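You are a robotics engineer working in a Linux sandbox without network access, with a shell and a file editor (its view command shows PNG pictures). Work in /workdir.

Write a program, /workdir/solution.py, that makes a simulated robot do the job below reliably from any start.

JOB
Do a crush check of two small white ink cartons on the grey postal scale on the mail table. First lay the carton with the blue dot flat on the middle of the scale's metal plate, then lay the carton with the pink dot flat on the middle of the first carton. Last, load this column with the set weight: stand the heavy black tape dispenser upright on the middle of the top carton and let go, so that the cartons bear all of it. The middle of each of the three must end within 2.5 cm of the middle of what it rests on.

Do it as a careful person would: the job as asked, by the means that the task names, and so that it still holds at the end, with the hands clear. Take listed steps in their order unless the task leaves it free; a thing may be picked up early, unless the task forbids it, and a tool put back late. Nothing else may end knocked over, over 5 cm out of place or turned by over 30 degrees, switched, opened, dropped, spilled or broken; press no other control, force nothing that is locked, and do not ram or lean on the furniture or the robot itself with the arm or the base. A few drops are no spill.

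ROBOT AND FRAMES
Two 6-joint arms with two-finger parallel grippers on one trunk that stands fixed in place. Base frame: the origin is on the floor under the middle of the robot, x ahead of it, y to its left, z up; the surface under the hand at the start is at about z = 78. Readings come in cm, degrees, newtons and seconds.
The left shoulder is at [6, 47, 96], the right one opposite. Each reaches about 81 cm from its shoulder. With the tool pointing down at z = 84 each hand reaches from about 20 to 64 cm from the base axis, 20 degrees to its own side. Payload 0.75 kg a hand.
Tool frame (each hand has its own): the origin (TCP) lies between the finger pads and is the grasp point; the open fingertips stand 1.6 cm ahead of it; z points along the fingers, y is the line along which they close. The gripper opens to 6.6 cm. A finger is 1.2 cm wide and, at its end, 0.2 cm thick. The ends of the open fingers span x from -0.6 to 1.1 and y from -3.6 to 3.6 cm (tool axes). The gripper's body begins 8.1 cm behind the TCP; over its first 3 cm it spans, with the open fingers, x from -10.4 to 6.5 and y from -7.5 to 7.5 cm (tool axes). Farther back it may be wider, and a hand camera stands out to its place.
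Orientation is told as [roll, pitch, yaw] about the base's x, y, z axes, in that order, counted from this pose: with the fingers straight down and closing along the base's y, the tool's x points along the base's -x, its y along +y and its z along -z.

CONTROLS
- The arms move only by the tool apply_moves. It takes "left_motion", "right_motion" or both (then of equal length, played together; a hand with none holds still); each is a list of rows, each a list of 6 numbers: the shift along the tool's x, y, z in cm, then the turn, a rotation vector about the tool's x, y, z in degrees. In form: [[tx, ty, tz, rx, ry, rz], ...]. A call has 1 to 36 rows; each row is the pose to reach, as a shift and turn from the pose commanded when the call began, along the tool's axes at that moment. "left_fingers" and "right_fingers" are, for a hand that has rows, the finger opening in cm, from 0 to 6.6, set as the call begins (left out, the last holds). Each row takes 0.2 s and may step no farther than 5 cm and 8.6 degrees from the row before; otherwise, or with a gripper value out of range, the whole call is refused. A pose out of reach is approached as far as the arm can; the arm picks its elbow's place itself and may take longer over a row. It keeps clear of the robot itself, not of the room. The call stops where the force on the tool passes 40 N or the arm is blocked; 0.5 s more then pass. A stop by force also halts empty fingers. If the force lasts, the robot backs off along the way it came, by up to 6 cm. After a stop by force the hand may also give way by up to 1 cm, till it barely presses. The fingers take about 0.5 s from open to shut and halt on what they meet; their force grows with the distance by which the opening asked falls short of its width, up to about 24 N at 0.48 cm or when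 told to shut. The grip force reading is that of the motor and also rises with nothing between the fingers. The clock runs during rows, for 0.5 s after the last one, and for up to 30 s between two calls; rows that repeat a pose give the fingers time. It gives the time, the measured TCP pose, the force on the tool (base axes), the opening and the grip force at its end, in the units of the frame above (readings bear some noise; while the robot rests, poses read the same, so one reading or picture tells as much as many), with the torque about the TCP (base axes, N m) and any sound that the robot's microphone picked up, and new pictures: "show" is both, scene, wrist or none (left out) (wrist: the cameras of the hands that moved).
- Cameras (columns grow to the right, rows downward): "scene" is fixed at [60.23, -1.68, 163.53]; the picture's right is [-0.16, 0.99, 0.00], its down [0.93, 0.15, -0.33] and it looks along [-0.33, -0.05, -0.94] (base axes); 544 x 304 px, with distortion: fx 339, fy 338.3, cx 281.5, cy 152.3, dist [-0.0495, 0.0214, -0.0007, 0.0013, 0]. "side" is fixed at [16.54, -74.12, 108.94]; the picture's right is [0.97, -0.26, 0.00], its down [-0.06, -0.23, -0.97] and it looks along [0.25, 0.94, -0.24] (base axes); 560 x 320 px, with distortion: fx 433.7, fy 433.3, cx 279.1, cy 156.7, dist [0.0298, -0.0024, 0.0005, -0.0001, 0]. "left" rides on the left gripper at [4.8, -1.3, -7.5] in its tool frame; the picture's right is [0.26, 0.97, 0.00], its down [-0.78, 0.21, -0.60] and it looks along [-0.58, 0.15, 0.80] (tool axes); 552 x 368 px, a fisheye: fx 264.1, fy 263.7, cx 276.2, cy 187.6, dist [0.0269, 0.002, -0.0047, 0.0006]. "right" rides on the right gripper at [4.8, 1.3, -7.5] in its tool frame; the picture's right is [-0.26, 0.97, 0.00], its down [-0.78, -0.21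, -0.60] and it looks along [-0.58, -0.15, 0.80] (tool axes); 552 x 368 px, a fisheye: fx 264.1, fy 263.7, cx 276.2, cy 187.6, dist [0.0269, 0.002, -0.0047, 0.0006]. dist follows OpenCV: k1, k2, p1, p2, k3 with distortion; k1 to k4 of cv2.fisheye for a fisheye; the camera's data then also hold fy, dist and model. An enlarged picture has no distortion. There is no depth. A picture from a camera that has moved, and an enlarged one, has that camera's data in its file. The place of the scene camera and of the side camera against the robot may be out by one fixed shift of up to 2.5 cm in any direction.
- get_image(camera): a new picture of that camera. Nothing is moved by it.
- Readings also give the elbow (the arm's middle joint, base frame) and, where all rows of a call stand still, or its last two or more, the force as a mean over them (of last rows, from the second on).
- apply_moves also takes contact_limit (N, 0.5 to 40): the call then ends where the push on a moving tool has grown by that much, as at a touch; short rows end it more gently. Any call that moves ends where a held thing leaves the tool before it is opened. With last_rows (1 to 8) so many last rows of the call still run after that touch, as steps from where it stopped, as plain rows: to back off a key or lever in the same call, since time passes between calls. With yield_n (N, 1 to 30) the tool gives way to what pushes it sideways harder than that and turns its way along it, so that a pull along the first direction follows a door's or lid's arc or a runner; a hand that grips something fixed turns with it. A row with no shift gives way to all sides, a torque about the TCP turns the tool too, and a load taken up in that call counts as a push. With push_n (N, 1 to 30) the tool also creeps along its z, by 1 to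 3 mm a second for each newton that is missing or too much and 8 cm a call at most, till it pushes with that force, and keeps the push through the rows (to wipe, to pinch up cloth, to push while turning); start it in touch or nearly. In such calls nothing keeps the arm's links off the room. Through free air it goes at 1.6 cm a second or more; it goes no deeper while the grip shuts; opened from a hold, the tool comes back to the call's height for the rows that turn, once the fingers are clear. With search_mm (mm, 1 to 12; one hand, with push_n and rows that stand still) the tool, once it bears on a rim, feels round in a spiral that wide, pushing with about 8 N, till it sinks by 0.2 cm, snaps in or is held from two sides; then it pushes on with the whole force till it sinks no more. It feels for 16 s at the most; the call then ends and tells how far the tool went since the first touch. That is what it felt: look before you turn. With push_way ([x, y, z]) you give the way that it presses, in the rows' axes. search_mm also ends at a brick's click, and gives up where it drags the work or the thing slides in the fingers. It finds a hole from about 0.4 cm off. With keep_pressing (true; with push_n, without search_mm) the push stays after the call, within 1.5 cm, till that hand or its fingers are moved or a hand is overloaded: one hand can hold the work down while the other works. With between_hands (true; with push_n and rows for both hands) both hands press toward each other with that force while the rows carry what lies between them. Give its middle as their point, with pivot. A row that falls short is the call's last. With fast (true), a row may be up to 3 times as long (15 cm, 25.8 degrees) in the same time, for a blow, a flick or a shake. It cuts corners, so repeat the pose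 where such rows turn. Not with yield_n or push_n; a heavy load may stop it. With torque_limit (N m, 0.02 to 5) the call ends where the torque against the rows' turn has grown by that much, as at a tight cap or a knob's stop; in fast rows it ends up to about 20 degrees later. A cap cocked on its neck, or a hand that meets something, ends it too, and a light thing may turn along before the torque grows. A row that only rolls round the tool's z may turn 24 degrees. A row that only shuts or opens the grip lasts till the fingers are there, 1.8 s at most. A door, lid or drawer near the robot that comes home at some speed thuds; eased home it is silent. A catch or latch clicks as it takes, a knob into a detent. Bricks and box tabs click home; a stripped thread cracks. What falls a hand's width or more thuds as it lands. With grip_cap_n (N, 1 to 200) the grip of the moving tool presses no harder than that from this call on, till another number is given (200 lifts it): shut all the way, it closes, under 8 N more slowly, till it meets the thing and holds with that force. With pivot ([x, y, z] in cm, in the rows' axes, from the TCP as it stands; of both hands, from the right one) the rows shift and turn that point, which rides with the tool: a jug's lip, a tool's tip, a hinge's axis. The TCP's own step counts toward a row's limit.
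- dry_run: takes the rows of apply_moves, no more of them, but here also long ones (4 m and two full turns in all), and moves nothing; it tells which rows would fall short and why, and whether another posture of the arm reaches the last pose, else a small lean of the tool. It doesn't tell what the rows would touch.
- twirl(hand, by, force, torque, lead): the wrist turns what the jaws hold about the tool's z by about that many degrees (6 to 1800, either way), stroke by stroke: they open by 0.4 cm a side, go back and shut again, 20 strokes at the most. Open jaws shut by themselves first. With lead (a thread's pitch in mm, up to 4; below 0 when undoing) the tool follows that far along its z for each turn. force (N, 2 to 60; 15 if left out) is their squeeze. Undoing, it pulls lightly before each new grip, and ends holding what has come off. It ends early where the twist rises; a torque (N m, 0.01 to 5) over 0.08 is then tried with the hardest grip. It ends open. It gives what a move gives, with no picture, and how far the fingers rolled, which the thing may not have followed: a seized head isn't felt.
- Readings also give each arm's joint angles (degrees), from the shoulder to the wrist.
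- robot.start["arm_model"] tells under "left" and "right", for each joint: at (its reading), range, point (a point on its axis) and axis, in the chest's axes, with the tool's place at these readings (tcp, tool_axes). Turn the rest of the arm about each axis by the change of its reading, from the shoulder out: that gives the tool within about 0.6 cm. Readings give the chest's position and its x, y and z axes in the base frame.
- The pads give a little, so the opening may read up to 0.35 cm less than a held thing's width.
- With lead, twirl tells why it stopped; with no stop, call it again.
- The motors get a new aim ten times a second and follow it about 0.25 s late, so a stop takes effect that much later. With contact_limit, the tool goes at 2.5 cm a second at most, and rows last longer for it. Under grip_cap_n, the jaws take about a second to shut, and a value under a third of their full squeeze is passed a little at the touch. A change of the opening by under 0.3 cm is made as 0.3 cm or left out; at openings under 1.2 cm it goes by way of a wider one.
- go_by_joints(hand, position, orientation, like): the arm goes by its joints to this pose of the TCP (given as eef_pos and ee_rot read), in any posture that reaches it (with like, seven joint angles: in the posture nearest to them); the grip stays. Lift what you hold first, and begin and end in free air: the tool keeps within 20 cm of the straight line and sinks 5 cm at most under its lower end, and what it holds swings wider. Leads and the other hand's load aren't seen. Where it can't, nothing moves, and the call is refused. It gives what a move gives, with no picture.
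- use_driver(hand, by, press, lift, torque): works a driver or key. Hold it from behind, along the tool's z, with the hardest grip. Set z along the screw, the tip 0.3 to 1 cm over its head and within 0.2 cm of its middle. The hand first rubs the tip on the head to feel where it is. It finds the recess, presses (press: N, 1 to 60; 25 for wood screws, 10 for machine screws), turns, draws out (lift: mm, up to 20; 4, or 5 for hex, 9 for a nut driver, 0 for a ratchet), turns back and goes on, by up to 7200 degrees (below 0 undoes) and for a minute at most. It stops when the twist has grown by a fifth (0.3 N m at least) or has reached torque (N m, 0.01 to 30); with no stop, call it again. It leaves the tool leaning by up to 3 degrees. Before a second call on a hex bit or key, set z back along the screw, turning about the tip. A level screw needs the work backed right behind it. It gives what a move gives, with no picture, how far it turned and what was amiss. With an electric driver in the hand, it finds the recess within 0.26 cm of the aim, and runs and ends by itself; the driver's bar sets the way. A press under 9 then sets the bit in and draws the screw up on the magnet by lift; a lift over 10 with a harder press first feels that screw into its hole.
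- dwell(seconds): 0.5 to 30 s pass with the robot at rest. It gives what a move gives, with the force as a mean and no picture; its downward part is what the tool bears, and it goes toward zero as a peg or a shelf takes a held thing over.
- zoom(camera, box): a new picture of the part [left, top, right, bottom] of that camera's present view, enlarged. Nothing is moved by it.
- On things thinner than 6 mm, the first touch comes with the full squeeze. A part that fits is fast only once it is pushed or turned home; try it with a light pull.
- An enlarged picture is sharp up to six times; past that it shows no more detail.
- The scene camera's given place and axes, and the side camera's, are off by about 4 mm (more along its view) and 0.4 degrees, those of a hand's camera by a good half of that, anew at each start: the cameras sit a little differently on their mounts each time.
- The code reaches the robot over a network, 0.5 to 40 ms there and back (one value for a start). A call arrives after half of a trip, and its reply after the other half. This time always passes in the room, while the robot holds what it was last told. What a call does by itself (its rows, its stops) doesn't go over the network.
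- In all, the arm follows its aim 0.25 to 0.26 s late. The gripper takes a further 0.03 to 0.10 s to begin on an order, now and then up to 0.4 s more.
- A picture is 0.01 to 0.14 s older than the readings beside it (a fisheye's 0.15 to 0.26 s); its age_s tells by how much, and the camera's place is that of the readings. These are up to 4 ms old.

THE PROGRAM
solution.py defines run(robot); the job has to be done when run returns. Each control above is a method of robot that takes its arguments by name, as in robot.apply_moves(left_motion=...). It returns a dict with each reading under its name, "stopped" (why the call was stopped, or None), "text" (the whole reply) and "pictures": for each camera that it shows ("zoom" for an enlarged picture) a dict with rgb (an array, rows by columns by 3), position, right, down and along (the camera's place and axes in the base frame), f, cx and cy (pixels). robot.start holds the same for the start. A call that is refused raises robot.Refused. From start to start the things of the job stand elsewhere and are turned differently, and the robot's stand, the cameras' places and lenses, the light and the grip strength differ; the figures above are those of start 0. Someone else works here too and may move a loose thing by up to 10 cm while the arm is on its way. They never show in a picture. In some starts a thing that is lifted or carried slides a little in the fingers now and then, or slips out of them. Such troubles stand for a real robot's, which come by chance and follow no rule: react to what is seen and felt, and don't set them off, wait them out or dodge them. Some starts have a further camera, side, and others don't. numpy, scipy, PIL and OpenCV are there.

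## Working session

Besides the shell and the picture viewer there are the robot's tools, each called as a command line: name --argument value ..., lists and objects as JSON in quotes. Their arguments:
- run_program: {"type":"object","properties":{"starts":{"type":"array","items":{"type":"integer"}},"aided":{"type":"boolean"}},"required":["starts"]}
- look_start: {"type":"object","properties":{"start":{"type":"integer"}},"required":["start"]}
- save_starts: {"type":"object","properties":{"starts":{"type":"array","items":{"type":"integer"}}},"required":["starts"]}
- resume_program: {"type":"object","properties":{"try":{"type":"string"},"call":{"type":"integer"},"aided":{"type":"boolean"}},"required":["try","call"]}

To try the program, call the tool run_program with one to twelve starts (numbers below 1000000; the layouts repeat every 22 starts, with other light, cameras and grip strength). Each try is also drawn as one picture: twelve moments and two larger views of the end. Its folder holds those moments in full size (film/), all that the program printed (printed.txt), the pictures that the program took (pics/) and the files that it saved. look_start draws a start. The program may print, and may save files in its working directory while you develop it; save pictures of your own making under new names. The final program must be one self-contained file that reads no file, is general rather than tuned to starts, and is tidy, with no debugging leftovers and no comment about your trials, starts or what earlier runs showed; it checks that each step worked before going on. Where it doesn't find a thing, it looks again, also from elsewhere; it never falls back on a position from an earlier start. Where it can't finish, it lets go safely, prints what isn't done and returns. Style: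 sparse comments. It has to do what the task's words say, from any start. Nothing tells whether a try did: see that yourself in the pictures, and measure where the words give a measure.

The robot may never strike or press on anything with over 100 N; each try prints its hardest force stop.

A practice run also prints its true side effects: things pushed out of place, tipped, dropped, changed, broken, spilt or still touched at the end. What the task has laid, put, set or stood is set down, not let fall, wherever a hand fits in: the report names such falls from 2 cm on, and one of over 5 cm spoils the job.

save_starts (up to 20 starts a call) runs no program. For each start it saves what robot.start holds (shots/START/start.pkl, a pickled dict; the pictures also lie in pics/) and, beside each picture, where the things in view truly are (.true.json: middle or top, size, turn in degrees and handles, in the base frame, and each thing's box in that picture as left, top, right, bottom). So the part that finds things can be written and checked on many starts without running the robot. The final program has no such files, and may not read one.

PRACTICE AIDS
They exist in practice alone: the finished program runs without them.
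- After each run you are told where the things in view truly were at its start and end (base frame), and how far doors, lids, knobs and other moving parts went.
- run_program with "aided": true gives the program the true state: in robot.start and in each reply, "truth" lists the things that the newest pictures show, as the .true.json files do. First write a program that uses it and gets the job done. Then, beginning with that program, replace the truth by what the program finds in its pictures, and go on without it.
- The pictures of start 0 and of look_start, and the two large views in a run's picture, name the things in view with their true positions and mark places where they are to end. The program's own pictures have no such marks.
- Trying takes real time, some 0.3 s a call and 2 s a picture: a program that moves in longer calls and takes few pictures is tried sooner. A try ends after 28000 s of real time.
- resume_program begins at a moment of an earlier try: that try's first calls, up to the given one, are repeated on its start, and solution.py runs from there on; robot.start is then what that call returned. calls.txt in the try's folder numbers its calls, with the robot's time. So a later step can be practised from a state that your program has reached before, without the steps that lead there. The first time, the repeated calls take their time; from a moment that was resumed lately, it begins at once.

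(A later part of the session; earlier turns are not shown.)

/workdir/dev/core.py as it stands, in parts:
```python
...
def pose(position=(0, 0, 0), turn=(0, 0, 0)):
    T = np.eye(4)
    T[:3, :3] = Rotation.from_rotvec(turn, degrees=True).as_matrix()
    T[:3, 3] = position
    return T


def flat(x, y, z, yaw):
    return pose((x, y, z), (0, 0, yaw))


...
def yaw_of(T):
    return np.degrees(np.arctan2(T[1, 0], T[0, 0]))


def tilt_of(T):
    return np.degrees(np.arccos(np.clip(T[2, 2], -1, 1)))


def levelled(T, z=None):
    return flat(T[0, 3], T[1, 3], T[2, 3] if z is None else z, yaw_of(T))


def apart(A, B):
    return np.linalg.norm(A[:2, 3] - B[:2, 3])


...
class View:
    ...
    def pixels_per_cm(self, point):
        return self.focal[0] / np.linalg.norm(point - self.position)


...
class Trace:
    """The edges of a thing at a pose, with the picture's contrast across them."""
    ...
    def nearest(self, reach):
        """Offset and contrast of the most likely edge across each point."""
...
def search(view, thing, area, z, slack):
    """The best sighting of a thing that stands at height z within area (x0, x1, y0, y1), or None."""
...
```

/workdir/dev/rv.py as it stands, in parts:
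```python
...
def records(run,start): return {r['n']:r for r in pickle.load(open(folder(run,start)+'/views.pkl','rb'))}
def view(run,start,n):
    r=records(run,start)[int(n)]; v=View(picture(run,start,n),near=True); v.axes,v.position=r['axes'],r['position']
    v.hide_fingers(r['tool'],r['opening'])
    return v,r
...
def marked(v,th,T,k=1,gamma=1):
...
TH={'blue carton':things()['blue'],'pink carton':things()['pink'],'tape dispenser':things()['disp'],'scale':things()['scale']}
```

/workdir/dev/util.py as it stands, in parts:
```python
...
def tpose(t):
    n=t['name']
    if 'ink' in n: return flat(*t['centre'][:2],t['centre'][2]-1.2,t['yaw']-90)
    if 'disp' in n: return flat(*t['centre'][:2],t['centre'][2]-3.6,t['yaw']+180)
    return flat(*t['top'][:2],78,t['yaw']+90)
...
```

View /tmp/a.png

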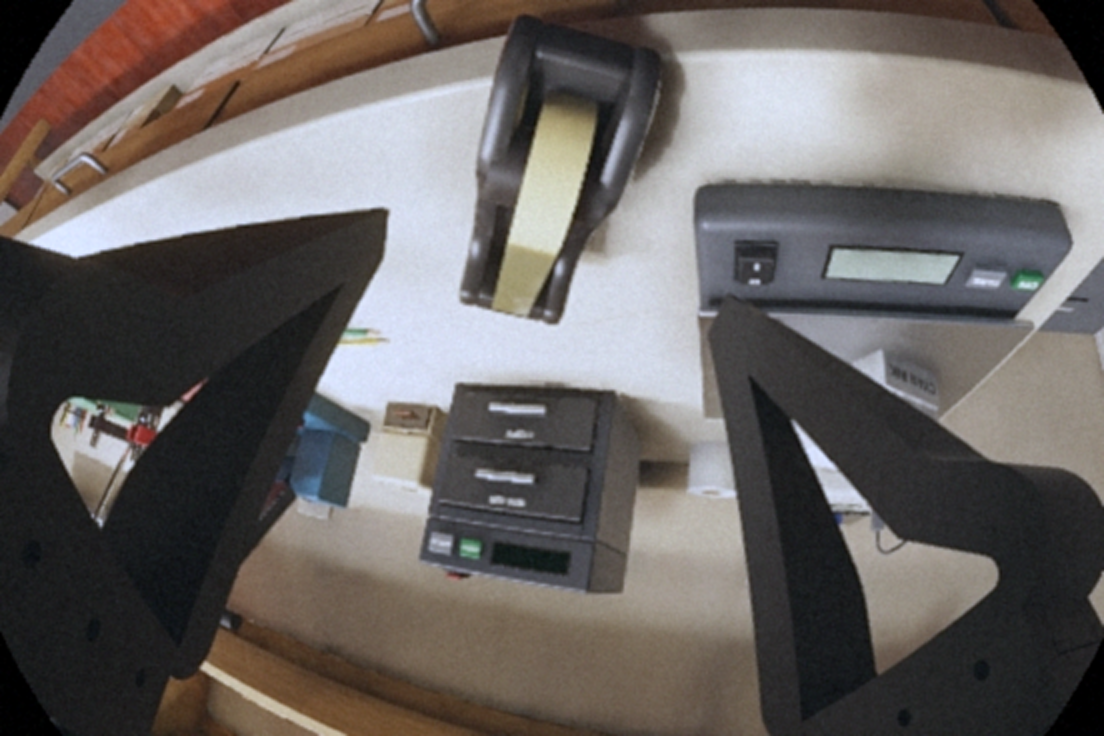

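```bash
cd /workdir/dev; cat > t1.py <<'E'
from rv import *
v,r=view(24,5,128)
th=TH['tape dispenser']
P=r['poses']['tape dispenser']
T=P@pose((1,0,0)); ims=[]
s=fit(v,th,T,levelled(T,78),(5,5,1.5,3,3,20))
ims.append(marked(v,th,s.pose,3)[0:540,600:1080])
for k in range(2):
  for _ in range(2):
    s=fit(v,th,s.pose,levelled(s.pose,78),(5,5,1.5,3,3,20)); print(s.pose[:3,3],f'{yaw_of(s.pose):.0f} {tilt_of(s.pose):.1f} m{s.mark:.2f} r{s.rim:.2f} {s.tint:.1f} {s.shown:.2f}')
  ims.append(marked(v,th,s.pose,3)[0:540,600:1080])
cv2.imwrite('/tmp/a.png',np.hstack(ims))
E
python3 t1.py
```

```text
[34.86 -4.61 78.45] -29 2.1 m0.73 r0.74 1.0 1.00
[34.86 -4.6  78.45] -29 2.1 m0.73 r0.74 1.0 1.00
[34.86 -4.61 78.45] -29 2.1 m0.73 r0.74 1.0 1.00
[34.86 -4.6  78.45] -29 2.1 m0.73 r0.74 1.0 1.00
```

View /tmp/a.png

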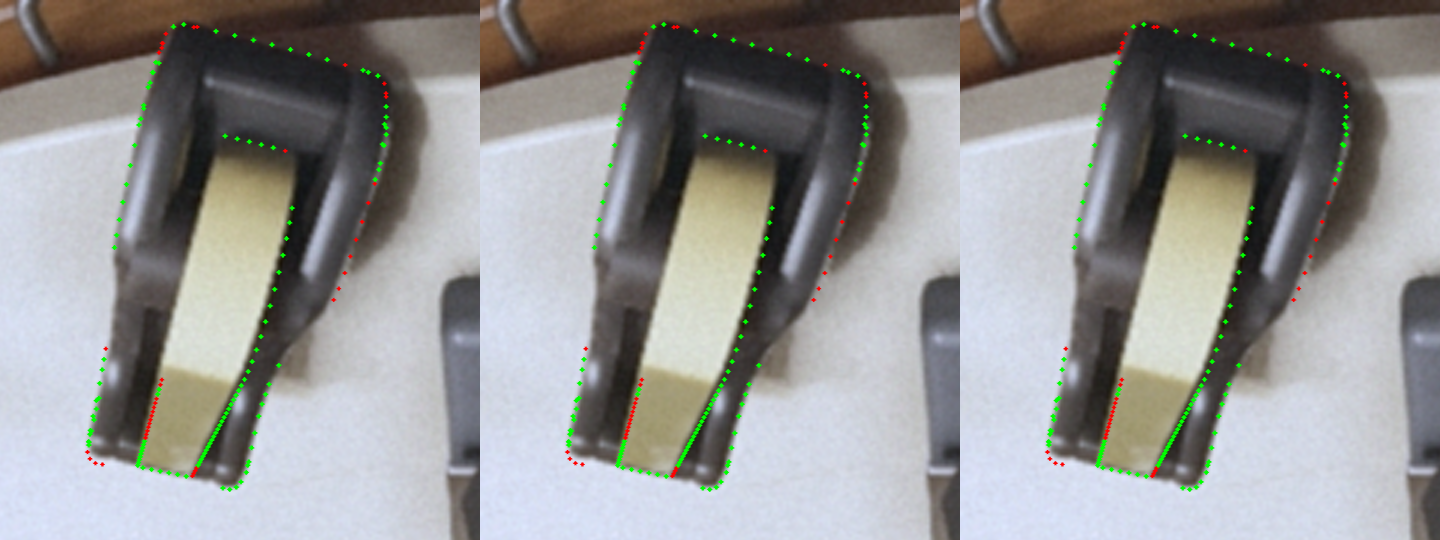

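```bash
cd /workdir/dev; cat > dviews.py <<'E'
"""all recorded hand views with the loose dispenser in sight"""
from rv import *
def all_views(name='tape dispenser',tn='tape dispenser'):
    for F in sorted(glob.glob('/workdir/runs/*/views.pkl')):
        run,start=re.search(r'(\d+)_start(\d+)',F).groups()
        try: R=records(run,start)
        except Exception: continue
        for n,r in R.items():
            t=r['truth'].get(tn)
            if not t or t['_n']!=n or r['load'] or t.get('tilt',0)>3: continue
            G=tpose(t)
            if apart(G,r['tool'])>14: continue
            try: v,_=view(run,start,n)
            except Exception as e: continue
            yield (int(run),int(start),n),v,r,G
def shares(v,th,T):
    close=max(1.0,0.07*v.pixels_per_cm(T[:3,3])); tr=Trace(v,th,T,3*close)
    o,c=tr.nearest(3*close); good=(abs(o)<close)*np.clip(c/.02,0,1); wide=(abs(o)<2.5*close)*np.clip(c/.02,0,1)
    return [good[tr.names==n].sum()/max(1,(tr.names==n).sum()) for n in('mark','rim','end')]+[wide[tr.names=='end'].sum()/max(1,(tr.names=='end').sum())]
E
cat > t1.py <<'E'
from dviews import *
import time
th=TH['tape dispenser']
for key,v,r,G in all_views():
    out=[]
    t0=time.time()
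    for half in (0,180):
        c=[fit(v,th,T,levelled(T,G[2,3]),FROM_HAND) for T in (G@pose((s,0,0))@flat(0,0,0,half) for s in ((-1,0,1) if half==0 else (-4,-2,0,2,4)))]
        s=max(c,key=lambda s:s.quality); sh=shares(v,th,s.pose)
        out.append(f"q{s.quality:.2f} e{sh[2]:.2f}/{sh[3]:.2f} s{s.shown:.2f} d{apart(s.pose,G):.1f}")
    print(key,'Z' if not v.fisheye else 'F',f'h{v.position[2]-G[2,3]:.0f}',' | '.join(out))
print(time.time()-t0)
E
python3 t1.py
```

```text
(8, 1, 12) F h30 q0.00 e0.31/0.48 s1.00 d1.0 | q0.14 e0.33/0.61 s1.00 d1.9
(8, 1, 27) F h30 q0.00 e0.60/0.78 s1.00 d1.2 | q0.07 e0.58/0.67 s1.00 d1.9
(8, 1, 42) F h30 q0.00 e0.59/0.84 s1.00 d1.2 | q0.13 e0.53/0.71 s1.00 d1.7
(8, 1, 57) F h30 q0.00 e0.55/0.76 s1.00 d1.4 | q0.15 e0.64/0.80 s1.00 d0.7
(8, 1, 72) F h30 q0.00 e0.39/0.72 s1.00 d1.3 | q0.09 e0.50/0.76 s1.00 d0.6
(8, 1, 80) F h16 q0.00 e0.45/0.58 s0.67 d1.1 | q0.00 e0.03/0.24 s0.24 d4.3
(8, 1, 82) Z h11 q0.00 e0.00/0.00 s0.00 d1.0 | q0.00 e0.00/0.00 s0.00 d4.0Traceback (most recent call last):
  File "/workdir/dev/t1.py", line 9, in <module>
    s=max(c,key=lambda s:s.quality); sh=shares(v,th,s.pose)
                                        ~~~~~~^^^^^^^^^^^^^
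  File "/workdir/dev/dviews.py", line 18, in shares
    o,c=tr.nearest(3*close); good=(abs(o)<close)*np.clip(c/.02,0,1); wide=(abs(o)<2.5*close)*np.clip(c/.02,0,1)
        ~~~~~~~~~~^^^^^^^^^
  File "/workdir/dev/core.py", line 540, in nearest
    c = self.contrast
        ^^^^^^^^^^^^^
AttributeError: 'Trace' object has no attribute 'contrast'
```

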